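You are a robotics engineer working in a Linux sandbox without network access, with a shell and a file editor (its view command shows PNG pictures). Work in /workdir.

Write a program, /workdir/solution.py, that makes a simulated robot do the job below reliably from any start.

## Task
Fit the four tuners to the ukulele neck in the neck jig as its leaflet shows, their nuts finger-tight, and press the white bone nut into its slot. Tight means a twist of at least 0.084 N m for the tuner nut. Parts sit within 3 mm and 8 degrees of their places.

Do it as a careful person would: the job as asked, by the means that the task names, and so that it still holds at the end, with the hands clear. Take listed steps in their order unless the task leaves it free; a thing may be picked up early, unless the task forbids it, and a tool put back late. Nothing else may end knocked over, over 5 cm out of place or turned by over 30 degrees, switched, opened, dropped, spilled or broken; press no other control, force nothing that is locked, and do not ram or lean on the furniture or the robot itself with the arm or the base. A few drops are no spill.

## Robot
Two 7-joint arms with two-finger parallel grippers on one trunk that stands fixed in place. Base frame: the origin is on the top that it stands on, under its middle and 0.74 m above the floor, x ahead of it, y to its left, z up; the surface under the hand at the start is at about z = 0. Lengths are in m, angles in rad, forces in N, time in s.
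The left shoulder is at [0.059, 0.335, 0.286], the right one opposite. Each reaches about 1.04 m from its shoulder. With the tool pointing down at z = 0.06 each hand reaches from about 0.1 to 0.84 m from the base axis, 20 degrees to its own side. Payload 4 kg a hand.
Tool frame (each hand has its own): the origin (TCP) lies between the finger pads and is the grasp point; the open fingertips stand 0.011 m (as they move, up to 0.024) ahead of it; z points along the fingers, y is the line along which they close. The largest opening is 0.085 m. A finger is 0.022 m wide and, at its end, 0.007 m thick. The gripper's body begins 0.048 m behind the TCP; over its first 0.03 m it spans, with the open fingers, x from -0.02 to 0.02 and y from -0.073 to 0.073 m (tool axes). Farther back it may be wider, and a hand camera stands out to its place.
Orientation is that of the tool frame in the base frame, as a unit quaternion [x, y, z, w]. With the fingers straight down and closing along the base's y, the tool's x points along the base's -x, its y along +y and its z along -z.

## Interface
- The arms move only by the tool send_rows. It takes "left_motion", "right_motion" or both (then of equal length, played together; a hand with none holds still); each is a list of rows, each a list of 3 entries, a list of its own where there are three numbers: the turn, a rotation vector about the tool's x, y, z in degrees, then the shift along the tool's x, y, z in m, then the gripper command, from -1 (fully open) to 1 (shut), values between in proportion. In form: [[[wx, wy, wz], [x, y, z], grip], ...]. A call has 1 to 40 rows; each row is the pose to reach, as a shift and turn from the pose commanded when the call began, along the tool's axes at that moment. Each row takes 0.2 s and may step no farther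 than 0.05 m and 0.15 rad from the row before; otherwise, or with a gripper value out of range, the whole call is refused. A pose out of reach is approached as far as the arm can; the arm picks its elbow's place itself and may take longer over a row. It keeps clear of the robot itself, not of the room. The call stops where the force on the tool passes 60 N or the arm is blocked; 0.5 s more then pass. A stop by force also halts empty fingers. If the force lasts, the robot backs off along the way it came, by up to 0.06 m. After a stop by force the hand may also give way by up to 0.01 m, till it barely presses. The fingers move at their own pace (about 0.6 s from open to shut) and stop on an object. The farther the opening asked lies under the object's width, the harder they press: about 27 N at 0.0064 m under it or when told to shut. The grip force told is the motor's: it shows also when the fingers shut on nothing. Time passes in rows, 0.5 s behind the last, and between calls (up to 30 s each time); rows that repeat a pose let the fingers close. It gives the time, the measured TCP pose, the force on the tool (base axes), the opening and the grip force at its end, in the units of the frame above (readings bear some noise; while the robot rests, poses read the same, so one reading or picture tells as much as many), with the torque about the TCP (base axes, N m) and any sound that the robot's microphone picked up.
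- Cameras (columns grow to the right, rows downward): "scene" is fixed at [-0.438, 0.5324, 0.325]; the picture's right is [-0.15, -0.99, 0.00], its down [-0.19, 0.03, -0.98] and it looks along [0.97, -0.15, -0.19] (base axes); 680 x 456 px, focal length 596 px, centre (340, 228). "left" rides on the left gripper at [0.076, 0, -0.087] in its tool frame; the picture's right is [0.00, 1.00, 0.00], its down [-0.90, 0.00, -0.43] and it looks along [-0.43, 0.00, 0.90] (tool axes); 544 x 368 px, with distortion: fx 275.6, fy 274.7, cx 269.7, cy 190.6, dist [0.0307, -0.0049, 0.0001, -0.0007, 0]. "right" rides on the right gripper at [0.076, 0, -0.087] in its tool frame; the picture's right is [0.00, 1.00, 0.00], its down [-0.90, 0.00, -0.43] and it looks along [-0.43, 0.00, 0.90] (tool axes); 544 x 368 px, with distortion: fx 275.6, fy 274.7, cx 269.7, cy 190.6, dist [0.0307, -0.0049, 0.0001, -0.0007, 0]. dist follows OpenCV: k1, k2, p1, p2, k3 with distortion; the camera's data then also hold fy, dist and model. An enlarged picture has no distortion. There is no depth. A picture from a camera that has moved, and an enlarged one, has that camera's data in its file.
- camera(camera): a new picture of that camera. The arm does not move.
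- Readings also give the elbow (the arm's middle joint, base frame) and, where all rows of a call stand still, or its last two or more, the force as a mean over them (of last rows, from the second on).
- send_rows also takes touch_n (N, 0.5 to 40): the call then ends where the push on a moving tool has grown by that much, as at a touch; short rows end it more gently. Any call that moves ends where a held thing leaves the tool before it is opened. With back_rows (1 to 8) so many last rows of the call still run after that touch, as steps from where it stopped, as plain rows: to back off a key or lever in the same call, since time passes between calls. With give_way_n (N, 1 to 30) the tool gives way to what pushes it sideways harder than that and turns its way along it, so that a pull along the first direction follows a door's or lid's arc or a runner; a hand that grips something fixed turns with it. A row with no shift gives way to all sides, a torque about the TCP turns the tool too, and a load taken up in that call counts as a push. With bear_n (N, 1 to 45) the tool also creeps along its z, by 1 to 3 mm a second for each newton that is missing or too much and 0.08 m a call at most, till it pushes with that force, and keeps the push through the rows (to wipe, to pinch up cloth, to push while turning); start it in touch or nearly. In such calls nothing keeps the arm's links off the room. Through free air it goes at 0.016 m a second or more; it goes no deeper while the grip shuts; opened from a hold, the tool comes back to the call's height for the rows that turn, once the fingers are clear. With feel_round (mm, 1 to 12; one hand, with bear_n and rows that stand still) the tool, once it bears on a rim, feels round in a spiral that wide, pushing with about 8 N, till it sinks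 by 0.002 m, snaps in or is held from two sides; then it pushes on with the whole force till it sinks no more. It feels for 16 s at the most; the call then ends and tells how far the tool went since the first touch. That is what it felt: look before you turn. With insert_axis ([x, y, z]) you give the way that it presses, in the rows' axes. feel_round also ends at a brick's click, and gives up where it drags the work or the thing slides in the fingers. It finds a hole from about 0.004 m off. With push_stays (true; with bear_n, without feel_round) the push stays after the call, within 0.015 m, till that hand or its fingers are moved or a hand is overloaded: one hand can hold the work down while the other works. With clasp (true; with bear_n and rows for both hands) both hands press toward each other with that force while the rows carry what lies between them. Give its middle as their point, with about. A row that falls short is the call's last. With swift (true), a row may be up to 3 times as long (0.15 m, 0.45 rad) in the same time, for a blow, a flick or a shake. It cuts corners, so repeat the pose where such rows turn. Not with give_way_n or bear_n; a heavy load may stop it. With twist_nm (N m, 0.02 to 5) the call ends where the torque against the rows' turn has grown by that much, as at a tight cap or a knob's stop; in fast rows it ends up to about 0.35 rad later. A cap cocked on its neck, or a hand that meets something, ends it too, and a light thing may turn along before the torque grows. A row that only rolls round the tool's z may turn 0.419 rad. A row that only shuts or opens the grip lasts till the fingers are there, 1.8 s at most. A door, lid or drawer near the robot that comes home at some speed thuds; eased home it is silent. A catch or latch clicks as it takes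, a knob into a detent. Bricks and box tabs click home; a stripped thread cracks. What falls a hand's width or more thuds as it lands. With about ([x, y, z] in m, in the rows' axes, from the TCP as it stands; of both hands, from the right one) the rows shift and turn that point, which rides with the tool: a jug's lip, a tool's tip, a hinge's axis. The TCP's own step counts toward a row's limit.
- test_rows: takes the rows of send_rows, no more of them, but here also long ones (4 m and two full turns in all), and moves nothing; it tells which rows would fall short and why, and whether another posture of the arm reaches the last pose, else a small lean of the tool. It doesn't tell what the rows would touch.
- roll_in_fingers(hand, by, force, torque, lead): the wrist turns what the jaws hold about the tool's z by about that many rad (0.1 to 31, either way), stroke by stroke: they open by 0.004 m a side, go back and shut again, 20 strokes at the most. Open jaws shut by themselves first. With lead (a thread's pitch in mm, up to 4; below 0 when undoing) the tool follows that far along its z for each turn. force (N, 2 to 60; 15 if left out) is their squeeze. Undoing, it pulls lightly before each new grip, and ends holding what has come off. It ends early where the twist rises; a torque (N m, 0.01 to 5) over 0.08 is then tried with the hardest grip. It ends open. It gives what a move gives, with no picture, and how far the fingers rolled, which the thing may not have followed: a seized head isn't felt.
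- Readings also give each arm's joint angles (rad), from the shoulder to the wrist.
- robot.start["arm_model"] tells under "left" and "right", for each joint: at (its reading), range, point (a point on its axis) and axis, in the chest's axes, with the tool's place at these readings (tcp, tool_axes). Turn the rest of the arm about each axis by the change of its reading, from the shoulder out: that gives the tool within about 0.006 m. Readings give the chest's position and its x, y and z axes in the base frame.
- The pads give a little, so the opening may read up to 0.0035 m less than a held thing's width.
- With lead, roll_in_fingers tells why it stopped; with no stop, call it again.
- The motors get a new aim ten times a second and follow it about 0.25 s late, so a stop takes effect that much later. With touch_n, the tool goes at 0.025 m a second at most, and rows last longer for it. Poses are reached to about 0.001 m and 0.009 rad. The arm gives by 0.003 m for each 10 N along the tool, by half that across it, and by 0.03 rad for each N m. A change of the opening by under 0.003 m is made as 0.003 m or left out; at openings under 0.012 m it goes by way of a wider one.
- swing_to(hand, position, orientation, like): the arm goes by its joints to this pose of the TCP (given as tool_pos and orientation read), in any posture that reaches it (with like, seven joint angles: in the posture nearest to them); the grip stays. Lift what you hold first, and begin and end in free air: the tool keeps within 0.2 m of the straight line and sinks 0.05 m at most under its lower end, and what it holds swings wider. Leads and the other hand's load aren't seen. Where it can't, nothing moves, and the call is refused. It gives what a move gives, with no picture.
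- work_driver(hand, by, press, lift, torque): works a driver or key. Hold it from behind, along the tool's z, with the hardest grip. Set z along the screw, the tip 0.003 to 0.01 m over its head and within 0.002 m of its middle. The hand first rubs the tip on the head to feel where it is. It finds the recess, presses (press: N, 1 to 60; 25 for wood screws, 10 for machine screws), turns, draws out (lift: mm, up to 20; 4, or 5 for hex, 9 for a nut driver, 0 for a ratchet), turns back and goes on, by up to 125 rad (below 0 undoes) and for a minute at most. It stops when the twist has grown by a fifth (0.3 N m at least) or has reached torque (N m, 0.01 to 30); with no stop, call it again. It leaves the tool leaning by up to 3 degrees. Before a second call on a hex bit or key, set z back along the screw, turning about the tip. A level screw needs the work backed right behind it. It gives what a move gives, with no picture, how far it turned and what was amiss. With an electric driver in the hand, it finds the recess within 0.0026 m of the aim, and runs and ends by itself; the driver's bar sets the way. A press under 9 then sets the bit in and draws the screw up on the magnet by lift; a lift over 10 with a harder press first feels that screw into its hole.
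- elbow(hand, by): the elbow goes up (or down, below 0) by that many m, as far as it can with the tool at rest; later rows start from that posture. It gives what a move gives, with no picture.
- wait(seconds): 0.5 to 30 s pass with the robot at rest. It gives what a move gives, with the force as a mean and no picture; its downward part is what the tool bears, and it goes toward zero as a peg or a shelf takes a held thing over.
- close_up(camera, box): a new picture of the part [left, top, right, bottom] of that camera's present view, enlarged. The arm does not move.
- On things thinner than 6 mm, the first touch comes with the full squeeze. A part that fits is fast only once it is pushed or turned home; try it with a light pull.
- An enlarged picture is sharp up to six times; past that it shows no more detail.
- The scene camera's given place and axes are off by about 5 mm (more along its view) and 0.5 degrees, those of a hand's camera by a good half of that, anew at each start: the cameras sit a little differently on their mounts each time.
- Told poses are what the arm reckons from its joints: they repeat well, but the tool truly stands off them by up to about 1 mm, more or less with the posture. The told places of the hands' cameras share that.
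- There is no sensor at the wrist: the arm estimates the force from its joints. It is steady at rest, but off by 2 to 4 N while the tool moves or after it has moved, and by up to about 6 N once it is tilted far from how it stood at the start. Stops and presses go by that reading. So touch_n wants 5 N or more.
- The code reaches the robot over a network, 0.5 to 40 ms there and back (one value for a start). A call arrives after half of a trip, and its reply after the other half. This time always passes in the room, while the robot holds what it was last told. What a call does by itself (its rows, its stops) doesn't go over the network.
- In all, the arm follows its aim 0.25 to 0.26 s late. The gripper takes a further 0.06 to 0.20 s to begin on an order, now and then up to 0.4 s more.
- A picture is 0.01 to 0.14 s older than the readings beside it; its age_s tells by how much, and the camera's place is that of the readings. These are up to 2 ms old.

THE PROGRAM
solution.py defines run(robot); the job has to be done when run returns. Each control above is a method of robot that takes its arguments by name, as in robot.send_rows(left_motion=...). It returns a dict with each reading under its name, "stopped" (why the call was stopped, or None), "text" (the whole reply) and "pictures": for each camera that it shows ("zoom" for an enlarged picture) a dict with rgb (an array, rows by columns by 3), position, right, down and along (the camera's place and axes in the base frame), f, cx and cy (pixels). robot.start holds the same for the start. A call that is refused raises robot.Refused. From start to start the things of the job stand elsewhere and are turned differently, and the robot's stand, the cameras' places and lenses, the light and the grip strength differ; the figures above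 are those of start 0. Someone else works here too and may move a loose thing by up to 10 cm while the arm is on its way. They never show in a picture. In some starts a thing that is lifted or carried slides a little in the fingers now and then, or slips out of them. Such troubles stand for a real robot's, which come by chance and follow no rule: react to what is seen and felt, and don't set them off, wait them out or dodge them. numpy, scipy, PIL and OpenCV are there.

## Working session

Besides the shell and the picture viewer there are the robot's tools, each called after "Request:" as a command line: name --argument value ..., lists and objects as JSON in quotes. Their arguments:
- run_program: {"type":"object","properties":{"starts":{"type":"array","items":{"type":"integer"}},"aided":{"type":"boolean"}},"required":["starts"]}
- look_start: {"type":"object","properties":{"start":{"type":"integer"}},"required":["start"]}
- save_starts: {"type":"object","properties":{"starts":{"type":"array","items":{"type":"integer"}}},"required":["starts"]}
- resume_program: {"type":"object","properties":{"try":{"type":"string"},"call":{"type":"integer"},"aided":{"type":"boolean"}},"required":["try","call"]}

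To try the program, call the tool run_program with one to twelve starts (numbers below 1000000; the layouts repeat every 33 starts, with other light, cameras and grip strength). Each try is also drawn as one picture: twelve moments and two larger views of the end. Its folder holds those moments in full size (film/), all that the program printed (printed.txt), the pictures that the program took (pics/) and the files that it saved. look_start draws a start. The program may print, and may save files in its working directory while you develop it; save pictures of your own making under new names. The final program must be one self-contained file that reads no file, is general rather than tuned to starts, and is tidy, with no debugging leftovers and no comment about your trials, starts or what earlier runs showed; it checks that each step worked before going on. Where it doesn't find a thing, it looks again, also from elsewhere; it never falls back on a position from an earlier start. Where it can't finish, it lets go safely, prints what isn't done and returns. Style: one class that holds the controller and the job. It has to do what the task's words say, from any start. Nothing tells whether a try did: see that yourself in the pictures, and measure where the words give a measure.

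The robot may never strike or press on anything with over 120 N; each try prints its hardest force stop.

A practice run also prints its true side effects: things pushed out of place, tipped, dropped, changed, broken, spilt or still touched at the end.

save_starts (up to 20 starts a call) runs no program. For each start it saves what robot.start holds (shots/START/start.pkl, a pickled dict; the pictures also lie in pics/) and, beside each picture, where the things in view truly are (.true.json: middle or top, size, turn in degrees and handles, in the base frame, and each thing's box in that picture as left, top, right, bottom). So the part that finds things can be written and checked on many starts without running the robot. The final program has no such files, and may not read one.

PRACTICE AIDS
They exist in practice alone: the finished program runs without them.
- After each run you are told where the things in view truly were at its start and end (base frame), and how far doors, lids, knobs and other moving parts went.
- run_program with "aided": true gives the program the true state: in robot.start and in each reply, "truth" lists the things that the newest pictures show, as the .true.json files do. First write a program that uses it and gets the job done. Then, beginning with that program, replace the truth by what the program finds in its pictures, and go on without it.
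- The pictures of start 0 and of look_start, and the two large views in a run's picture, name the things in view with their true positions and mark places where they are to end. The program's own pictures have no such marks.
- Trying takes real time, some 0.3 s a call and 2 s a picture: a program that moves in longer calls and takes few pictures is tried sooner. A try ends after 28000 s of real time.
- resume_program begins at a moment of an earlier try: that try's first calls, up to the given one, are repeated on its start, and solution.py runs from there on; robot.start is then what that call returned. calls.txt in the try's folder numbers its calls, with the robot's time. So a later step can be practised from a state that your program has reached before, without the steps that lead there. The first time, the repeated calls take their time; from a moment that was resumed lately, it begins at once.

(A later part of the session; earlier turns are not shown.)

```bash
cd /workdir; wc -l dev/src/*.py; cat dev/src/a_vision.py
```

```text
  515 dev/src/a_vision.py
  351 dev/src/b_control.py
  465 dev/src/c_fetch.py
  225 dev/src/d_job.py
 1556 total
"""Fit four tuners, their washers and nuts, and the bone nut to a ukulele neck.

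Parts are found by matching their outlines in the pictures of the hand cameras.
Each camera is calibrated on the jig, and every part is measured again in the
fingers, right above its place, before it is put in.
"""
import itertools
from types import SimpleNamespace

import cv2
import numpy as np
from scipy import ndimage, optimize
from scipy.spatial.transform import Rotation

MM = 0.001
UP = np.array([0.0, 0.0, 1.0])
HANDS = ("left", "right")


# ---------------------------------------------------------------- geometry

def turn(vector):
    return Rotation.from_rotvec(vector).as_matrix()


def turn_of(matrix):
    return Rotation.from_matrix(matrix).as_rotvec()


def wrap(angle, period=2 * np.pi):
    return (angle + period / 2) % period - period / 2


def heading(angle):
    return np.array([np.cos(angle), np.sin(angle), 0.0])


def bearing(vector):
    return np.arctan2(vector[1], vector[0])


def gap(a, b):
    """Level distance between two points."""
    return np.hypot(a[0] - b[0], a[1] - b[1])


def encloses(outline, point, margin=0.0):
    """Whether a point is, seen from above, within an outline or less than margin outside it."""
    return cv2.pointPolygonTest(outline[:, :2].astype(np.float32), tuple(point[:2].tolist()), True) > -margin


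def tilt_of(axes):
    """The angle between the third of these axes and the vertical."""
    return np.arccos(min(1.0, abs(axes[2, 2])))


def tool_down(yaw, lean=0.0):
    """Fingers down and the camera looking toward yaw; they lean that way by lean."""
    return turn(UP * yaw) @ turn([0, -lean, 0]) @ np.diag([-1.0, 1.0, -1.0])


def upright(axes):
    """The same yaw of the tool with its fingers straight down."""
    return tool_down(bearing(axes[:, 1]) - np.pi / 2)


def fingertip(width):
    """How far the fingertips stand ahead of the TCP at this opening."""
    return np.sqrt(0.05715 ** 2 - (width / 2 - 0.006) ** 2) - 0.03295


def attitude(pose):
    """A pose is x, y, z, yaw and perhaps two tilts about the base's x and y."""
    level = turn(UP * pose[3])
    return turn([pose[4], pose[5], 0]) @ level if len(pose) > 4 else level


def spot(pose, *local_mm):
    """A point of a thing, given in mm in its own frame."""
    return pose[:3] + attitude(pose) @ np.array(local_mm) * MM


def carried(outline, position, axes):
    return np.hstack([outline[:, :3] @ axes.T + position, outline[:, 3:] @ axes.T])


def placed(outline, pose):
    return carried(outline, pose[:3], attitude(pose))


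# An outline has a point and a tangent in each row; its thing lies to the left.

def path(corners, z, step, inset=0.0, closed=True):
    corners = np.array(corners, float)
    rows = []
    for a, b in list(zip(corners, np.roll(corners, -1, 0)))[:None if closed else -1]:
        length = np.linalg.norm(b - a)
        along = (b - a) / length
        for s in np.linspace(inset, length - inset, max(2, round(length / step))):
            rows.append([*(a + s * along) * MM, z * MM, *along, 0])
    return np.array(rows)


def box(x, y, length, width, z, step, inset=0.0, hole=False):
    corners = [(x + i * length / 2, y + j * width / 2)
               for i, j in ((-1, -1), (1, -1), (1, 1), (-1, 1))]
    return path(corners[::-1] if hole else corners, z, step, inset)


def circle(x, y, radius, z, count, hole=False):
    a = np.arange(count) * 2 * np.pi / count
    sense = -1 if hole else 1
    return np.stack([(x + radius * np.cos(a)) * MM, (y + radius * np.sin(a)) * MM,
                     np.full(count, z * MM), -sense * np.sin(a), sense * np.cos(a), 0 * a], 1)


# ---------------------------------------------------------------- the kit
# Sizes in mm. Each thing's origin is on its underside. The jig and the neck
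# have theirs amid the four posts, with x toward the heel.

POSTS = [(-24, -20), (-24, 20), (24, -20), (24, 20)]
JIG_CORNERS = [(69, 39), (69, 63), (-69, 63), (-69, -63), (69, -63), (69, -39), (320, -39), (320, 39)]
JIG = np.vstack([path(JIG_CORNERS, 12, 6, 3)] + [box(x, y, 23, 21, 15, 6, 3, hole=True) for x, y in POSTS])
JIG_RIM = np.vstack([path([(69, 50), (69, 63), (0, 63)], 12, 1, 1.5, closed=False),
                     path([(0, -63), (69, -63), (69, -50)], 12, 1, 1.5, closed=False)])
PLATE = np.vstack([box(0, 0, 88, 72, 15, 2.5, 2)]
                  + [box(x, y, 23, 21, 15, 2.5, 3, hole=True) for x, y in POSTS])
HEAD_CORNERS = [(66, 18), (48, 33), (-52, 37), (-60.5, 18), (-66, 0),
                (-60.5, -18), (-52, -37), (48, -33), (66, -18)]
HEAD_RIM = path(HEAD_CORNERS, 12, 2.5, 1.5, closed=False)
HEAD = np.vstack([HEAD_RIM] + [circle(x, y, 4.6, 12, 20, hole=True) for x, y in POSTS])
HEAD_NEAR = HEAD[HEAD[:, 0] > 0.008]
LIP = path([(66, -18), (66, 18)], 20, 0.5, 1.5, closed=False)
RACK = box(0, 0, 160, 36, 6, 3, 2)
BUTTON = box(27.6, 0, 13.6, 16.9, 5.6, 1, 2.5)
TUNER = np.vstack([box(0, 0, 19.4, 21, 10, 1.5, 2), BUTTON[::2],
                   path([(12, -1.7), (20, -1.7)], 6, 1.5, closed=False),
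                   path([(20, 1.7), (12, 1.7)], 6, 1.5, closed=False)])
TUNER_ENDS = np.vstack([box(0, 0, 19.4, 21, 10, 0.7, 2), BUTTON])
TUNER_ENDS = TUNER_ENDS[(np.abs(TUNER_ENDS[:, 1]) > 0.004) & (np.abs(TUNER_ENDS[:, 1]) < 0.01)]
POST_TOP = circle(0, 0, 3, 41.3, 36)
POST_FACE = circle(0, 0, 2.25, 42, 36)
NUT_CORNERS = [7.5 * heading(a)[:2] for a in np.radians(np.arange(0, 360, 60))]
NUT_RIM = path(NUT_CORNERS, 6, 1, 0.8)
NUT = np.vstack([NUT_RIM, circle(0, 0, 4.22, 6, 26, hole=True)])
WASHER_RIM = circle(0, 0, 7.9, 1.5, 48)
WASHER = np.vstack([circle(0, 0, 7.85, 1.8, 48), circle(0, 0, 4.35, 1.8, 26, hole=True)])
BONE = np.vstack([box(0, 0, 5.8, 35.8, 10, 1.2, 0.8),
                  path([(2.9, 17.9), (-2.9, 17.9)], 10, 0.4, 0.8, closed=False),
                  path([(-2.9, -17.9), (2.9, -17.9)], 10, 0.4, 0.8, closed=False)])
GROOVES = np.array([-13.5, -4.5, 4.5, 13.5])

# Parts that have fallen over have their underside at x = 0 and their top toward x.
TUNER_LYING = np.vstack([box(5, 0, 10, 20, 20.7, 1, 1),
                         path([(14, -3.6), (33, -3.6), (34, -2.6), (41, -2.6),
                               (41, 2.6), (34, 2.6), (33, 3.6), (14, 3.6)], 11, 1.2, closed=False)])
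NUT_ON_EDGE = box(3, 0, 6, 7.4, 13, 0.6, 0.7)
BONE_ON_SIDE = np.vstack([box(5, 0, 10, 35.8, 5.8, 1.2, 0.8),
                          path([(10, 17.9), (0, 17.9)], 5.8, 0.6, 0.8, closed=False),
                          path([(0, -17.9), (10, -17.9)], 5.8, 0.6, 0.8, closed=False)])

# The level faces that a loose part may lie on.
JIG_TOPS = [path(JIG_CORNERS, 12, 3), box(0, 0, 88, 72, 15, 3)]
NECK_TOPS = [path(HEAD_CORNERS, 12, 3), path([(66, -18), (310, -23), (310, 23), (66, 18)], 20, 3)]
RACK_TOPS = [box(0, 0, 160, 36, 6, 3)] + [box(x, 0, 6, 24, 14, 1.5) for x in (-60, -20, 20, 60)]

# Weights of red, green and blue that make a material stand out from the rest.
PALE = np.array([-0.7, 0.0, 1.0])
PINE = np.array([0.0, 1.0, -0.3])
PLY = np.array([0.0, 0.0, 1.0])
ORANGE = np.array([1.6, -0.8, -0.3])
BRASS = np.array([0.0, 1.0, -1.0])
BRASS_OR_GLARE = np.array([BRASS, [0.0, 0.4, 0.0]]).T


def kind(name, outline, material, period, score, width, hold, turns, in_hand=None, play=0, side=0):
    """How to know a part and how to take it.

    It looks the same every period degrees, and is sure from this score on. It is
    width wide between the pads, the fingertips come to its point hold, and the
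    hand may be turned against it by any of turns. The camera then sees in_hand of
    it, and it may sit off by play: mm along the tool's axes, then mrad about them.
    So much of its side looks just like its top.
    """
    return SimpleNamespace(name=name, outline=outline, material=material, period=np.radians(period), score=score,
                           width=width * MM, hold=np.array(hold) * MM, turns=np.radians(turns), ready=True,
                           fallen=False, in_hand=in_hand, play=np.array(play) * MM + 1e-6, side=side * MM)


def awkward(name, outline, period, score, width, hold, turns=(180,), fallen=True):
    """A way to take a part only to set it down anew, and to stand it up if it has fallen."""
    part = kind(name, outline, PALE, period, score, width, hold, turns)
    part.ready, part.fallen = False, fallen
    return part


KINDS = {part.name: part for part in (
    kind("tuner", TUNER, PALE, 360, 0.62, 22, (0, 0, 4), (0, 180), TUNER_ENDS, (2, 0, 0.1, 0, 2, 0)),
    kind("neck", HEAD, ORANGE, 360, 0.62, 36, (95, 0, 4), (0,), HEAD_NEAR, (2, 0.2, 0.2, 2, 20, 20)),
    kind("washer", WASHER, BRASS_OR_GLARE, 10, 0.5, 16, (0, 0, 0), range(0, 360, 6), WASHER,
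         (2, 0.1, 0.3, 5, 30, 0), side=1.6),
    kind("nut", NUT, PALE, 60, 0.8, 13, (0, 0, 1), range(0, 360, 60), NUT, (2, 0.1, 0, 0, 0, 0)),
    kind("bone nut", BONE, PALE, 180, 0.84, 6, (0, 0, 5), (90, 270), BONE, (2, 0, 0, 0, 0, 0), side=9.7))}
FALLEN = {part.name: part for part in (
    awkward("tuner", TUNER_LYING, 360, 0.7, 8, (31, 0, 0.7)),
    awkward("nut", NUT_ON_EDGE, 180, 0.84, 14, (11, 0, 1)),
    awkward("bone nut", BONE_ON_SIDE, 180, 0.87, 36, (12, 0, 0.7)))}
UPSIDE_DOWN = awkward("bone nut", BONE, 180, 1, 36, (8, 0, 3))
BY_THE_POST = awkward("tuner", TUNER, 360, 1, 8, (0, 0, 22), range(0, 360, 30), fallen=False)


def fitting(z, hover, field, marks, mark_z, material, entry, slack, rim):
    """How to put a part in, with lengths in mm.

    It is let down to the height z on the jig. When it hovers so high over that, a
    picture of field (x and z from its seat, and radius) shows it and one of the marks,
    whose origin is at mark_z. The last entry of the way down is gone by touch, and
    the part is in if no more than slack of it is left. It then shows the outline rim.
    """
    return SimpleNamespace(z=z, hover=hover * MM, field=np.array(field) * MM, marks=marks, mark_z=mark_z,
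                           material=material, entry=entry * MM, slack=slack * MM, rim=rim)


FITTINGS = {
    "tuner": fitting(12, 16, (0, 20, 48), [PLATE], 0, PLY, 7, 2.3, TUNER),
    "neck": fitting(24, 36, (40, 36, 40), [JIG_RIM], 0, PINE, 34, 26, HEAD_RIM),
    "washer": fitting(36, 44, (0, 32, 26), [POST_TOP, POST_FACE], 12, PALE, 22, 2, WASHER_RIM),
    "nut": fitting(45, 35, (0, 23, 24), [POST_TOP, POST_FACE], 12, PALE, 13, 2.5, NUT_RIM),
    "bone nut": fitting(41, 12, (0, 7, 36), [LIP], 24, ORANGE, 7, 2.4, BONE)}
STEPS = ([("tuner", post) for post in POSTS] + [("neck", (0, 0))]
         + [(name, post) for name in ("washer", "nut") for post in POSTS] + [("bone nut", (73, 0))])
HEAD_TOP = 36           # heights on the jig, in mm
WASHER_TOP = 38
BONE_TOP = 50
PITCH = 1.25            # of the tuners' thread
THREAD = 7              # the way of a nut from where it takes to the washer
TWIST = 0.13            # N m, to be safely over finger-tight


# ---------------------------------------------------------------- vision

FRAME = np.array([544, 368])        # size of a hand camera's picture
FOCUS = 275.0                       # and its focal length, roughly
CONTRAST = 0.025                    # an edge counts in full if it is well over this steep


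def camera_axes(picture):
    return np.array([picture["right"], picture["down"], picture["along"]]).T


def mounted(view, mount):
    """The view with its camera at this place and with these axes in the tool's frame."""
    view.eye, view.axes = view.tcp + view.tool @ mount[0], view.tool @ mount[1]
    return view


def project(view, points):
    c = (points - view.eye) @ view.axes
    return view.centre + view.f * c[..., :2] / np.maximum(c[..., 2:], 1e-3)


def unproject(view, pixels, z):
    flat = (np.asarray(pixels, float) - view.centre) / view.f
    ray = np.concatenate([flat, np.ones_like(flat[..., :1])], -1) @ view.axes.T
    return view.eye + ray * (z - view.eye[2]) / np.minimum(ray[..., 2:], -1e-3)


def visible(view, points):
    """Which points are in the picture and not behind a finger."""
    pixels = project(view, points)
    seen = np.all((pixels > 2) & (pixels < np.array(view.size) - 3), -1)
    eye = (view.eye - view.tcp) @ view.tool
    ray = (points - view.eye) @ view.tool + 1e-9
    inner, tip = view.width / 2, fingertip(view.width)
    for x, y0, y1, z0, z1 in ((0.012, inner + 0.0008, inner + 0.009, tip - 0.04, tip + 0.001),
                              (0.009, inner + 0.007, inner + 0.022, tip - 0.04, tip - 0.004),
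                              (0.02, min(inner, 0.012 + inner / 2), inner + 0.06, -0.07, tip - 0.03)):
        for side in (-1, 1):
            a = (np.array([-x, side * y0, z0]) - eye) / ray
            b = (np.array([x, side * y1, z1]) - eye) / ray
            enter, leave = np.minimum(a, b).max(-1), np.maximum(a, b).min(-1)
            seen &= (enter > leave) | (enter > 1)
    return seen


def from_above(view, centre, z, half, step):
    """The log colours of a level square as seen from straight above."""
    ticks = np.arange(-half, half + 1) * step
    x, y = np.meshgrid(centre[0] + ticks, centre[1] + ticks)
    points = np.stack([x, y, np.full_like(x, z)], -1)
    pixels = project(view, points).astype(np.float32)
    shrink = step * view.f / np.linalg.norm(points[half, half] - view.eye)
    smooth = cv2.GaussianBlur(view.rgb, (0, 0), max(0.5, 0.4 * shrink))
    colours = cv2.remap(smooth, pixels[..., 0], pixels[..., 1], cv2.INTER_LINEAR,
                        borderMode=cv2.BORDER_REPLICATE)
    return np.log(colours + 10), points, visible(view, points)


def matches(view, outlines, material, centre, radius, step):
    """How well each outline fits the picture for each level shift of it; 1 is a full score."""
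    level = np.median(outlines[0][:, 2])
    shapes = []
    for edges in outlines:
        ends = np.array([edges[:, :3], edges[:, :3] + 1e-4 * edges[:, 3:]])
        flat, ahead = (unproject(view, project(view, ends), level) if radius < 0.1 else ends)[..., :2]
        tangents = (ahead - flat) / (np.linalg.norm(ahead - flat, axis=1, keepdims=True) + 1e-12)
        shapes.append((np.rint((flat - centre[:2]) / step).astype(int), tangents))
    arm = max(np.abs(cells).max() for cells, _ in shapes)
    span = int(np.ceil(radius / step))
    colours, _, seen = from_above(view, centre, level, span + arm, step)
    scores = np.full((len(shapes), 2 * span + 1, 2 * span + 1), -1.0, np.float32)
    for weights in material.reshape(3, -1).T:
        shade = (colours @ weights).astype(np.float32)
        slope = np.stack([ndimage.gaussian_filter(shade, 1.0, order=o) for o in ((0, 1), (1, 0))], -1)
        slope /= np.sqrt(np.sum(slope ** 2, -1, keepdims=True) + CONTRAST ** 2)
        slope *= ndimage.binary_erosion(seen)[..., None]
        for score, (cells, tangents) in zip(scores, shapes):
            (x0, y0), (x1, y1) = cells.min(0), cells.max(0)
            stencil = np.zeros((y1 - y0 + 1, x1 - x0 + 1, 2), np.float32)
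            np.add.at(stencil, (cells[:, 1] - y0, cells[:, 0] - x0), tangents[:, ::-1] * [-1, 1])
            part = np.ascontiguousarray(slope[arm + y0:arm + y1 + 2 * span + 1, arm + x0:arm + x1 + 2 * span + 1])
            np.maximum(score, cv2.matchTemplate(part, stencil, cv2.TM_CCORR) / len(cells), out=score)
    return scores


def peaks(scores, poses, step, count=1):
    """The best of these matches, each as its score and its pose moved to where it fits."""
    best, found = scores.max(0), []
    for _ in range(count):
        _, score, _, (i, j) = cv2.minMaxLoc(best)
        pose = poses[scores[:, j, i].argmax()].copy()
        pose[:2] += (np.array([i, j]) - len(best) // 2) * step
        found.append((score, pose))
        cv2.circle(best, (i, j), int(0.012 / step), -1.0, -1)
    return found


def search(view, outline, material, centre, radius, yaws, step, count=1):
    """The best level poses of an outline near centre, as (score, pose)."""
    poses = [np.r_[centre[:3], yaw] for yaw in yaws]
    scores = matches(view, [placed(outline, pose) for pose in poses], material, centre, radius, step)
    return peaks(scores, poses, step, count)


def tint(rgb, material):
    return np.median(np.log(rgb + 10) @ material)


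def specks(view, centre, radius, material, contrast, most):
    """Rough poses of the things near centre that stand out by their colour and are at most so wide."""
    step = 0.0007
    colours, points, seen = from_above(view, centre, centre[2], int(radius / step), step)
    usual = tint(view.rgb[::4, ::4], material)
    labels, _ = ndimage.label(ndimage.binary_fill_holes(seen & (colours @ material > usual + contrast)))
    spots = [points[labels == k] for k in 1 + np.flatnonzero(np.bincount(labels.ravel())[1:] > 100)]
    return [np.r_[s.mean(0), 0] for s in spots if np.ptp(s, axis=0).max() < most]


def washers(view, centre, radius):
    """Washers are known by their colour or, in glare and beside other brass, as rings that aren't grey."""
    found = [(1.0, pose) for pose in specks(view, centre, radius, BRASS, 0.6, 0.024)]
    for score, pose in search(view, WASHER, BRASS_OR_GLARE, centre, radius, [0], 0.0008, 6):
        ring = project(view, placed(circle(0, 0, 5.6, 2, 12), pose)[:, :3]).astype(np.float32)[None]
        colours = cv2.remap(view.rgb, ring, None, cv2.INTER_LINEAR)
        if score > 0.78 and tint(colours, BRASS) > tint(view.rgb[::4, ::4], BRASS) - 0.05:
            found.append((score, pose))
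    return found


def sightings(view, part, centre, radius, yaws):
    """Where a picture may show a part that lies at the level of centre, as (score, pose)."""
    if part.name == "washer":
        return washers(view, centre, radius)
    if part is FALLEN["nut"]:
        # Only its small top flat shows, which on wood can't be told from a screw's head.
        found = specks(view, centre + 0.012 * UP, radius, PALE, 0.25, 0.013) if centre[2] < 0.001 else []
        return [(part.score + 0.01, pose * [1, 1, 0, 1]) for pose in found]
    return search(view, part.outline, PALE, centre, radius, yaws, 0.0012, 6)


def grooved(view, pose, x, z):
    """Whether the strings' grooves cross the line along a bone nut through its point x, z."""
    def shade(shifts):
        points = np.array([[spot(pose, x, y + shift, z) for y in GROOVES] for shift in shifts])
        return ndimage.map_coordinates(view.rgb.sum(2), project(view, points).T[::-1], order=1)

    return np.median(shade(np.linspace(-1, 1, 9)).min(1) / shade([-2, 2]).min(1)) < 0.86


def bone_lies(view, part, pose):
    """How a bone nut really lies, told by its grooves, as (part, pose)."""
    if part.ready:
        return part if grooved(view, pose, 0, 10) else UPSIDE_DOWN, pose
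    flipped = np.r_[spot(pose, 10, 0, 0), pose[3] + np.pi]
    facing, averted = (pose, flipped) if (view.eye - pose[:3]) @ heading(pose[3]) > 0 else (flipped, pose)
    return part, facing if grooved(view, facing, 10, 3) else averted


def edge_points(view, edges, material, reach):
    """Where the picture's edge lies across each outline point, and how clear it is."""
    pixels = project(view, edges[:, :3])
    along = project(view, edges[:, :3] + 1e-4 * edges[:, 3:]) - pixels
    along /= np.linalg.norm(along, axis=1, keepdims=True) + 1e-12
    outward = along[:, ::-1] * [-1, 1]
    offsets = np.arange(-reach - 3, reach + 3.1, 0.5)
    profile = 0
    for k in range(-2, 3):
        at = ((pixels + k * along)[:, None] + outward[:, None] * offsets[:, None]).astype(np.float32)
        profile = profile + cv2.remap(view.rgb, at[..., 0], at[..., 1], cv2.INTER_LINEAR,
                                      borderMode=cv2.BORDER_REPLICATE) / 5
    shades = (profile / (profile.mean(1, keepdims=True) + 10)) @ material.reshape(3, -1)
    fall = -2 * ndimage.gaussian_filter1d(shades, 1.8, axis=1, order=1)[:, 5:-5].min(-1)
    rows, peak = np.arange(len(edges)), np.argmax(fall[:, 1:-1], 1) + 1
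    a, b, c = (fall[rows, peak + k] for k in (-1, 0, 1))
    offset = offsets[peak + 5] + 0.25 * np.clip((a - c) / np.minimum(a - 2 * b + c, -1e-9), -2, 2)
    clear = np.clip((b - 0.008) / 0.025, 0, 1) * (b >= a) * (b >= c)
    return pixels + outward * offset[:, None], outward, clear * visible(view, edges[:, :3])


def fit(views, shape, guess, spread, material, reaches=(6, 3, 2), start=None):
    """Refine guess till shape(values, view) lies on the edges of the pictures.

    Gives the values and the share of the visible outline that has an edge.
    """
    guess, spread = np.array(guess, float), np.array(spread, float)
    values = guess if start is None else start
    for reach in reaches:
        found = [edge_points(v, shape(values, v), material, reach) for v in views]
        clear = np.concatenate([f[2] for f in found])

        def misses(trial):
            return np.concatenate([np.sum((project(v, shape(trial, v)[:, :3]) - at) * outward, 1)
                                   for v, (at, outward, _) in zip(views, found)])

        miss = misses(values)
        jacobian = np.stack([(misses(values + 0.001 * d) - miss) * 1000 for d in np.diag(spread)], 1)
        step = np.zeros(len(values))
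        for k in range(8):
            weight = clear / (1 + ((miss + jacobian @ step) / max(0.6, reach / 1.5 ** k)) ** 2)
            step = -np.linalg.solve(jacobian.T @ (jacobian * weight[:, None]) + np.eye(len(step)),
                                    jacobian.T @ (weight * miss) + (values - guess) / spread)
        values = values + step * spread
    shown = sum(visible(v, shape(values, v)[:, :3]).sum() for v in views)
    near = np.abs(miss + jacobian @ step) < 1.5
    return values, np.sum(clear * near) / max(shown, 0.3 * len(clear))


def fit_pose(views, outline, guess, spread, material, reaches=(6, 3, 2)):
    return fit(views, lambda pose, _: placed(outline, pose), guess, spread, material, reaches)


def as_seen(part, position, axes, view):
    """A part's outline, taken down its side where that faces the camera."""
    edges = carried(part.in_hand, position, axes)
    facing = np.sum(np.cross(edges[:, 3:], axes[:, 2]) * (view.eye - edges[:, :3]), 1) > 0
    return edges - np.outer(facing, np.r_[part.side * axes[:, 2], 0, 0, 0])


def find_washer(views, near):
    """A washer's height and tilt from two pictures, and the share of its outline that they show."""
    def shape(values, view):
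        # The arm may stand a little off its told pose in the second picture.
        position = values[:3] + np.r_[values[6:], 0] * (view is views[1])
        return as_seen(KINDS["washer"], position, attitude(values), view)

    fits, step = [], 0.0006
    for tilt in [(0, 0)] + [0.8 * heading(a)[:2] for a in np.radians(np.arange(0, 360, 45))]:
        found = []
        for z in near[2] + np.arange(-12, 13, 3) * MM:
            pose = np.r_[unproject(views[0], project(views[0], near[:3]), z), 0, tilt]
            scores = sum(matches(view, [shape(np.r_[pose, 0, 0], view)], BRASS_OR_GLARE,
                                 pose, 0.014, step) for view in views)
            found += peaks(scores, [pose], step)
        fits.append(fit(views, shape, np.r_[max(found, key=lambda f: f[0])[1], 0, 0],
                        [0.002, 0.002, 0.004, 1e-6, 0.3, 0.3, 0.0005, 0.0005], BRASS_OR_GLARE, (6, 4, 3, 2)))
    values, share = max(fits, key=lambda f: f[1])
    return values[:6], share


def finger_edges(width):
    """The edges of the fingertips that their camera sees against the jig, in the tool's frame."""
    inner, tip = width / 2 / MM, fingertip(width) / MM - 0.4
    right = np.vstack([path([(9.7, inner + 1), (9.7, inner + 5.5)], tip, 0.4, closed=False),
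                       path([(-4.7, inner), (7.7, inner)], tip, 0.6, closed=False)])
    return np.vstack([right, right * [1, -1, 1, -1, 1, -1]])


def fit_mount(views, seen, told):
    """The camera's mount and the jig's pose that explain pictures of the plate and the fingers.

    seen holds the plate's pose in each view, as that view's camera was placed so far.
    The arm may stand a little off its told pose in each of them.
    """
    def mount(values):
        return told[0] + values[:3], turn(values[3:6]) @ told[1]

    def shape(values, view):
        offset, axes = mount(values)
        eye, off = view.tcp + view.tool @ offset, values[11:].reshape(-1, 3)[[v is view for v in views]][0]
        plate = placed(PLATE, values[6:10] + np.r_[off, 0]) - np.r_[eye, 0, 0, 0]
        # Halfway along their rays the fingers' edges look the same and aren't hidden by the fingers.
        fingers = (carried(finger_edges(values[10]), view.tcp, view.tool) - np.r_[eye, 0, 0, 0]) / 2
        # A camera off its place sees the same as one on it would of a moved scene.
        return carried(np.vstack([plate, fingers]), view.eye, view.axes @ (view.tool @ axes).T)

    def misses(values):
        pixels = [project(v, shape(values, v)[:len(PLATE):6, :3]) - project(v, placed(PLATE, pose)[::6, :3])
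                  for v, pose in zip(views, seen)]
        return np.r_[np.ravel(pixels), (values - guess) / spread]

    guess = np.r_[np.zeros(6), np.mean(seen, 0) * [1, 1, 0, 1], views[0].width, np.zeros(3 * len(views))]
    spread = np.r_[[0.004] * 3, [0.008] * 3, 0.02, 0.02, 0.0007, 0.1, 0.001, [0.0004] * 3 * len(views)]
    start = optimize.least_squares(misses, guess, x_scale=spread).x
    values, share = fit(views, shape, guess, spread, PLY, (10, 6, 3, 2), start)
    return mount(values), values[6:10], share
```

```bash
cd /workdir; cat dev/src/b_control.py
```

```text
# ---------------------------------------------------------------- the robot

CARRY = 0.092           # height of the TCP between places
PARKED = 0.47           # height of the TCP of the idle hand
WRIST = 0.31            # from the TCP back to the middle of the wrist
TOUCH = 7.0             # N
# Where the table is looked over: x and y in the jig's frame (mm), and the camera's turn.
LOOKOUTS = [(50, 0, 0), (-140, 0, 0), (-330, 0, 0), (240, 0, 0), (120, -110, 1), (-70, -110, 1),
            (-260, -110, 1), (-330, 110, 0), (-140, 110, 1), (50, 110, 1)]
# Balls round the camera, the knuckles and the wrist: x, y, z in the tool's frame, and radius.
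HAND_SHAPE = np.array([[0.08, 0, -0.1, 0.035], [0, 0.04, -0.06, 0.025], [0, -0.04, -0.06, 0.025],
                       [0, 0, -0.16, 0.045], [0, 0, -0.24, 0.045], [0, 0, -0.31, 0.045]])
# How the hand may lean to reach a part: about its closing line, and across it.
LEANS = [(lean, cant) for cant in (0, 0.09, -0.09) for lean in (0, 0.06, -0.06, 0.12, -0.12, 0.18, -0.18, 0.25, -0.25)]
LEANING = 0.22          # a washer that seems tilted by less than this lies flat
PAD = 0.011             # half the width of a finger
STEEP = 0.6             # a greater lean is made only above the place that needs it
RIGHTING = 1.25         # how far the hand leans to stand a fallen part up


def above(position):
    return np.array([*position[:2], CARRY])


def lowest(tips, axes):
    """The height of the fingers' lower corners."""
    return tips[2] - PAD * abs(axes[2, 0])


def crowding(points, tips, axes, width):
    """A cost for these points, and all under them, being in the way of a hand whose fingers end at tips."""
    foot = lowest(tips, axes)
    points = points[points[:, 2] > foot + 0.0005]
    balls = tips + (HAND_SHAPE[:, :3] - fingertip(width) * UP) @ axes.T
    apart = np.linalg.norm(points[:, None] - balls, axis=2) - HAND_SHAPE[:, 3]
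    near = points[gap(points.T, tips) < 0.06]
    x, y, z = ((np.vstack([near - np.outer(near[:, 2] - foot, t * UP) for t in (0, 0.3, 0.6)]) - tips) @ axes).T
    outside = width / 2 + 0.012 + np.clip(-z - 0.003, 0, 0.012)
    room = np.max([np.abs(x) - PAD, np.abs(y) - outside, width / 2 - np.abs(y), z], 0)
    least = min(room.min(initial=1), apart.min(initial=1))
    return 2000 * max(0, 0.003 - least) + 6000 * max(0, -least)


def missed(thing, axes):
    """A cost for the failed tries on a thing, most for those with the hand turned like this."""
    return sum(2 + 4 * (np.sum(axes * miss) > 2.99) for miss in thing.misses)


class UkuleleFitter:
    """Drives the two arms and does the job, step by step."""

    def __init__(self, robot):
        self.robot, self.now = robot, robot.start
        self.arms = robot.start["arm_model"]
        self.chest = np.array(robot.start["chest position"])
        self.shoulder, self.aim, self.grip, self.told_mount = {}, {}, {}, {}
        for hand in HANDS:
            arm, picture = self.arms[hand], robot.start["pictures"][hand]
            tcp, tool = self.forward(hand, arm["at"])[:2]
            self.shoulder[hand] = self.chest + [*arm["point"][0][:2], 0]
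            self.aim[hand], self.grip[hand] = (tcp, tool), -1.0
            self.told_mount[hand] = (tool.T @ (picture["position"] - tcp), tool.T @ camera_axes(picture))
        self.mount = dict(self.told_mount)
        self.active = None      # the hand that is down at work
        self.jig = None         # its pose as first seen
        self.jig_for = {}       # its pose as each calibrated hand reckons it
        self.known = []         # things seen lying about
        self.lookouts = 0       # how many strips of the table were looked over
        self.rack = None        # the pose of the washers' rack
        self.dismissed = []     # things that a close look did not find
        self.dropped = set()    # the kinds of part that may lie anywhere and anyhow
        self.vacated = []       # places on the table that parts were taken from
        self.fitted = []        # the parts that are in place
        self.shaken = False     # whether something has fallen near the tuners in the jig
        self.held = None        # the part that was last picked up
        self.snapped = False    # whether a push fit was heard to go home

    # ------------------------------------------------------------ arms

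    def pose(self, hand):
        return (np.array(self.now[hand + "_tool_pos"]),
                Rotation.from_quat(self.now[hand + "_orientation"]).as_matrix())

    def width(self, hand):
        return self.now[hand + "_width"]

    def forward(self, hand, joints):
        """The TCP, the tool's axes, and each joint's place and axis."""
        arm = self.arms[hand]
        axes, origin, points, hinges = np.eye(3), self.chest, [], []
        turns = turn(np.array(arm["axis"]) * (np.array(joints) - arm["at"])[:, None])
        for point, hinge, bend in zip(np.array(arm["point"]), arm["axis"], turns):
            points.append(origin + axes @ point)
            hinges.append(axes @ hinge)
            origin, axes = origin + axes @ (point - bend @ point), axes @ bend
        return (origin + axes @ arm["tcp"], axes @ np.array(arm["tool_axes"]).T,
                np.array(points), np.array(hinges))

    def joints_for(self, hand, position, axes):
        """The joint angles that give this pose with the elbow straight up."""
        out = bearing(position - WRIST * axes[:, 2] - self.shoulder[hand])
        joints = np.array([out * self.arms[hand]["axis"][0][2], 0.6, 0, 1.6, 0, 0.9, 0])
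        _, tool, _, hinges = self.forward(hand, joints)
        joints[6] = np.arctan2(np.cross(tool[:, 0], axes[:, 0]) @ hinges[6], tool[:, 0] @ axes[:, 0])
        free = [0, 1, 3, 4, 5, 6]
        for _ in range(30):
            tcp, tool, points, hinges = self.forward(hand, joints)
            miss = np.r_[position - tcp, 0.3 * turn_of(axes @ tool.T)]
            if np.abs(miss).max() < 5e-4:
                break
            jacobian = np.vstack([np.cross(hinges, tcp - points).T, 0.3 * hinges.T])[:, free]
            step = np.linalg.solve(jacobian.T @ jacobian + 1e-4 * np.eye(6), jacobian.T @ miss)
            joints[free] += np.clip(step, -0.4, 0.4)
        joints[6] = wrap(joints[6])
        return joints

    def order(self, hand, control, goal, arguments):
        """Give one order and keep track of the pose that the arm is then told to hold."""
        self.now = getattr(self.robot, control)(**arguments)
        position, axes = self.pose(hand)
        self.snapped |= "snap" in self.now["text"]
        off, twist = position - goal[0], turn_of(axes @ goal[1].T)
        if self.now["stopped"] or np.linalg.norm(off) > 0.002 or np.linalg.norm(twist) > 0.02:
            self.aim[hand] = (position, axes)
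        else:
            self.aim[hand] = (goal[0] + 0.2 * off, turn(0.2 * twist) @ goal[1])
        return not self.now["stopped"]

    def play(self, hand, poses, **options):
        """Go through these poses, one to a row; false if the arm was stopped."""
        start, tool = self.aim[hand]
        rows = [[np.degrees(turn_of(tool.T @ axes)).round(6).tolist(),
                 (tool.T @ (position - start)).round(7).tolist(), self.grip[hand]] for position, axes in poses]
        return self.order(hand, "send_rows", poses[-1], {hand + "_motion": rows, **options})

    def move(self, hand, position, axes=None, step=0.035, **options):
        start, tool = self.aim[hand]
        twist = np.zeros(3) if axes is None else turn_of(axes @ tool.T)
        count = min(40, int(max(np.linalg.norm(position - start) / step, np.linalg.norm(twist) / 0.12)) + 1)
        return self.play(hand, [(start + t * (position - start), turn(t * twist) @ tool)
                                for t in np.arange(1, count + 1) / count], **options)

    def rise(self, hand, height=CARRY, **options):
        position = self.aim[hand][0]
        if position[2] < height - 0.003:
            self.move(hand, np.array([*position[:2], height]), **options)

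    def spread(self, hand, width):
        """Set the opening for the rows to come."""
        self.grip[hand] = float(np.clip(1 - width / 0.0425, -1, 1))

    def fingers(self, hand, width):
        self.spread(hand, width)
        self.play(hand, [self.aim[hand]])

    def joints(self, hand):
        return np.array(self.now[hand + "_joint angles"])

    def swing(self, hand, position, axes):
        """Go by the joints to a pose, with the elbow up; false if the arm didn't get there."""
        try:
            self.order(hand, "swing_to", (position, axes), {
                "hand": hand, "position": position.tolist(),
                "orientation": Rotation.from_matrix(axes).as_quat().tolist(),
                "like": self.joints_for(hand, position, axes).tolist()})
        except self.robot.Refused:
            return False
        return self.is_at(hand, position, axes)

    def side_steps(self, hand, joints):
        """No step, and for a posture that is close to the robot's stand also a step away from that."""
        position, axes = self.forward(hand, joints)[:2]
        if self.clearance(position, axes)[0] > 0.04:
            return [[]]
        places = [position + 0.06 * heading(a) for a in np.radians(np.arange(0, 360, 30))]
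        place = max(places, key=lambda p: 300 * self.clearance(p, axes)[0] - self.strain(hand, p, axes))
        return [[], [self.joints_for(hand, place, axes)]]

    def routes(self, hand, goal):
        """Lists of postures to pass on the way to goal, the clearest and shortest first."""
        now, shoulder, routes = self.joints(hand), self.shoulder[hand], []
        drawn_in = [self.joints_for(hand, np.array([shoulder[0] + reach, shoulder[1], height]), tool_down(1))
                    for reach, height in ((0.34, CARRY + 0.01), (0.22, 0.15), (0.32, 0.36))]
        for first, last in itertools.product(self.side_steps(hand, now), self.side_steps(hand, goal)):
            routes.append(first + last)
            ends = (first + [now])[0], (last + [goal])[0]
            for posture, rolls in itertools.product(drawn_in, ([now[6]] * 2, [goal[6]] * 2, [now[6], goal[6]])):
                routes.append(first + [np.r_[end[0] + end[2] * self.arms[hand]["axis"][0][2], posture[1:6], roll]
                                       for end, roll in zip(ends, np.clip(rolls, -2.95, 2.95))] + last)

        def room(postures):
            return np.min([self.clearance(*self.forward(hand, q)[:2]) for q in postures], 0)

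        def cost(route):
            legs = list(zip([now] + route, route + [goal]))
            lack = enough - room([a + t * (b - a) for a, b in legs for t in np.linspace(0, 1, 12)])
            return 1000 * max(0, *lack) + sum(np.abs(b - a).max() + 0.3 for a, b in legs)

        enough = np.minimum(0.025, room([now, goal]) - 0.003)
        return sorted(routes, key=cost)

    def sweep(self, hand, position, axes):
        """Swing to a pose by the first route that the arm takes; true if it got there."""
        goal, loaded = self.joints_for(hand, position, axes), self.holds(self.held)
        self.rise(hand)
        for attempt in range(8):
            if loaded and not self.holds(self.held):
                break
            route = [self.forward(hand, q)[:2] for q in self.routes(hand, goal)[attempt]]
            if all(self.swing(hand, *pose) for pose in route + [(position, axes)]):
                return True
        return False

    def travel(self, hand, position, axes):
        """Go to a pose in free air, with the other hand out of the way; true if it got there."""
        if self.active != hand:
            self.park(HANDS[hand == "left"])
            self.active = hand
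        return self.sweep(hand, position, axes)

    def is_at(self, hand, position, axes):
        tcp, tool = self.pose(hand)
        return np.linalg.norm(tcp - position) < 0.003 and np.linalg.norm(turn_of(tool @ axes.T)) < 0.03

    def park(self, hand):
        """Put a hand high up and to its own side, but short of the walls."""
        shoulder = self.shoulder[hand]
        spots = [np.array([*(shoulder + 0.38 * heading(a))[:2], PARKED])
                 for a in np.radians(np.arange(-45, 61, 15))]
        limit = max(0.3, self.on_jig(shoulder)[0]) + 0.01
        position = max(spots, key=lambda p: gap(p, spot(self.jig, -100, 0, 0))
                       - 10 * max(0, -0.24 - self.on_jig(p)[1], self.on_jig(p)[0] - limit))
        outward = bearing(position - shoulder)
        axes = min((tool_down(outward + side) for side in (-0.8, 0.8)),
                   key=lambda a: abs(self.joints_for(hand, position, a)[6] - self.joints(hand)[6]))
        if not self.is_at(hand, position, axes):
            self.sweep(hand, position, axes)

    # ------------------------------------------------------------ choice of a posture

    def on_jig(self, point):
        """A point in the jig's frame."""
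        return (point - self.jig[:3]) @ attitude(self.jig)

    def is_on_jig(self, pose):
        x, y = self.on_jig(pose[:3])[:2]
        return -0.069 < x < 0.32 and abs(y) < (0.063 if x < 0.069 else 0.039)

    def clearance(self, position, axes):
        """How far the hand keeps from the table and the robot's own stand, and from the row of leaflets."""
        points = position + HAND_SHAPE[:, :3] @ axes.T
        x, y, z = points.T
        pedestal = np.hypot(np.hypot(x, y), np.maximum(z - 0.04, 0)) - 0.057
        mast = np.hypot(x + 0.255 * z - 0.0155, y) - 0.017
        feet = [np.hypot(gap(points.T, foot), np.maximum(z - 0.2, 0)) - 0.07 for foot in self.shoulder.values()]
        leaflets = self.on_jig(points)[:, 1] + 0.185 + np.where(z < 0.3, 0.35 * z, 0.18)
        return [np.min(room - HAND_SHAPE[:, 3]) for room in ([pedestal, mast, *feet, z + 0.02], leaflets)]

    def strain(self, hand, position, axes):
        """How awkward a pose is for this arm; over 100 if it is out of reach."""
        stretch = np.linalg.norm(position - WRIST * axes[:, 2] - self.shoulder[hand])
        if not 0.252 < stretch < 0.726:
            return 200.0
        bend, roll = np.abs(self.joints_for(hand, position, axes)[5:])
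        room = self.clearance(position, axes)
        return (150 * max(0, 0.28 - stretch, stretch - 0.68) + 100 * max(0, 0.03 - min(room))
                + 1000 * max(0, 0.006 - room[0]) + 20 * max(0, bend - 1.65)
                + (200 if roll > 3.0 or bend > 1.95 else 10 * max(0, roll - 2.8)))

    def easiest(self, ways):
        """The way with the least cost; each has a hand, its poses and a cost of its own."""
        best, least = None, 100.0
        for way in sorted(ways, key=lambda w: w.cost):
            cost = way.cost + 3.0 * (way.hand != self.active)
            if cost < least and way.hand == self.active:
                cost += 0.3 * np.abs(self.joints_for(way.hand, *way.poses[0]) - self.joints(way.hand)).max()
            for position, axes in way.poses:
                cost += self.strain(way.hand, position, axes) if cost < least else 0
            if cost < least:
                best, least = way, cost
        return best

    # ------------------------------------------------------------ cameras

    def snap(self, hand, left, top, right, bottom):
        """An enlarged part of the hand's view, given in shares of the whole."""
        box_px = [float(v) for v in np.array([left, top, right, bottom]) * np.tile(FRAME, 2)]
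        picture = self.robot.close_up(camera=hand, box=box_px)["pictures"]["zoom"]
        tcp, tool = self.pose(hand)
        view = SimpleNamespace(rgb=picture["rgb"].astype(np.float32), size=picture["rgb"].shape[1::-1],
                               f=picture["f"], centre=np.array([picture["cx"], picture["cy"]]),
                               tcp=tcp, tool=tool, width=self.width(hand))
        return mounted(view, self.mount[hand])

    def look(self, hand, point, radius):
        """A picture that just takes in this much round a point."""
        tcp, tool = self.pose(hand)
        offset, axes = self.mount[hand]
        ray = ((point - tcp) @ tool - offset) @ axes
        half = np.clip(FOCUS * radius * np.linalg.norm(ray) / ray[2] ** 2 / FRAME[1], 0.5 / 6, 0.5)
        middle = np.clip(0.5 + FOCUS * ray[:2] / ray[2] / FRAME, half, 1 - half)
        return self.snap(hand, *(middle - half), *(middle + half))

    # ------------------------------------------------------------ finding things

    def find_jig(self):
        """Raise the hands and look about till the jig is seen."""
        for hand in HANDS:
            position, axes = self.aim[hand]
            self.rise(hand, 0.38)
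            yaw = bearing(position - self.shoulder[hand])
            yaw += np.copysign(max(0.3, abs(wrap(-yaw))), wrap(-yaw))
            self.swing(hand, self.aim[hand][0], tool_down(yaw))
        best = (0.0, None)
        for lean, side in ((-0.4, 0), (0, 0), (-0.2, 1.2), (-0.2, -1.2)):
            for hand in HANDS:
                position, axes = self.aim[hand]
                leaning = tool_down(bearing(-axes[:, 0]) + side, lean)
                self.swing(hand, position + WRIST * (leaning[:, 2] - axes[:, 2]), leaning)
                view = self.snap(hand, 0, 0, 1, 1)
                self.swing(hand, position, axes)
                found = search(view, JIG, PINE, np.array([0.45, 0.15, 0]), 0.5,
                               np.radians(np.arange(0, 360, 3)), 0.004)
                best = max([best] + found, key=lambda f: f[0])
                if best[0] > 0.58:
                    self.jig = best[1]
                    return
        if best[0] < 0.4:
            raise RuntimeError("the jig was not found")
        self.jig = best[1]

    def calibrate(self, hand):
        """Turn the hand above the jig's pockets to learn how its camera really sits."""
        middle = above(self.jig)
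        outward = bearing(middle - self.shoulder[hand])
        yaws = sorted(outward + np.radians([55, 180, 305]), key=lambda a: abs(
            self.joints_for(hand, middle, tool_down(a))[6] - self.joints(hand)[6]))
        views, seen = [], []
        self.fingers(hand, 0.03)
        for yaw in yaws:
            self.travel(hand, middle, tool_down(yaw))
            views.append(self.look(hand, spot(self.jig, 0, 0, 15), 0.075))
            rough = search(views[-1], JIG, PINE, self.jig, 0.04,
                           self.jig[3] + np.radians(np.arange(-6, 7, 1.5)), 0.001)[0][1]
            seen.append(fit_pose(views[-1:], PLATE, rough, [0.003, 0.003, 0.008, 0.03], PLY, (12, 6, 3, 2))[0])
        self.mount[hand], self.jig_for[hand], share = fit_mount(views, seen, self.told_mount[hand])
        if share < 0.5:
            raise RuntimeError(f"the {hand} camera could not be set on the jig")
        self.jig = self.jig_for[hand]
```

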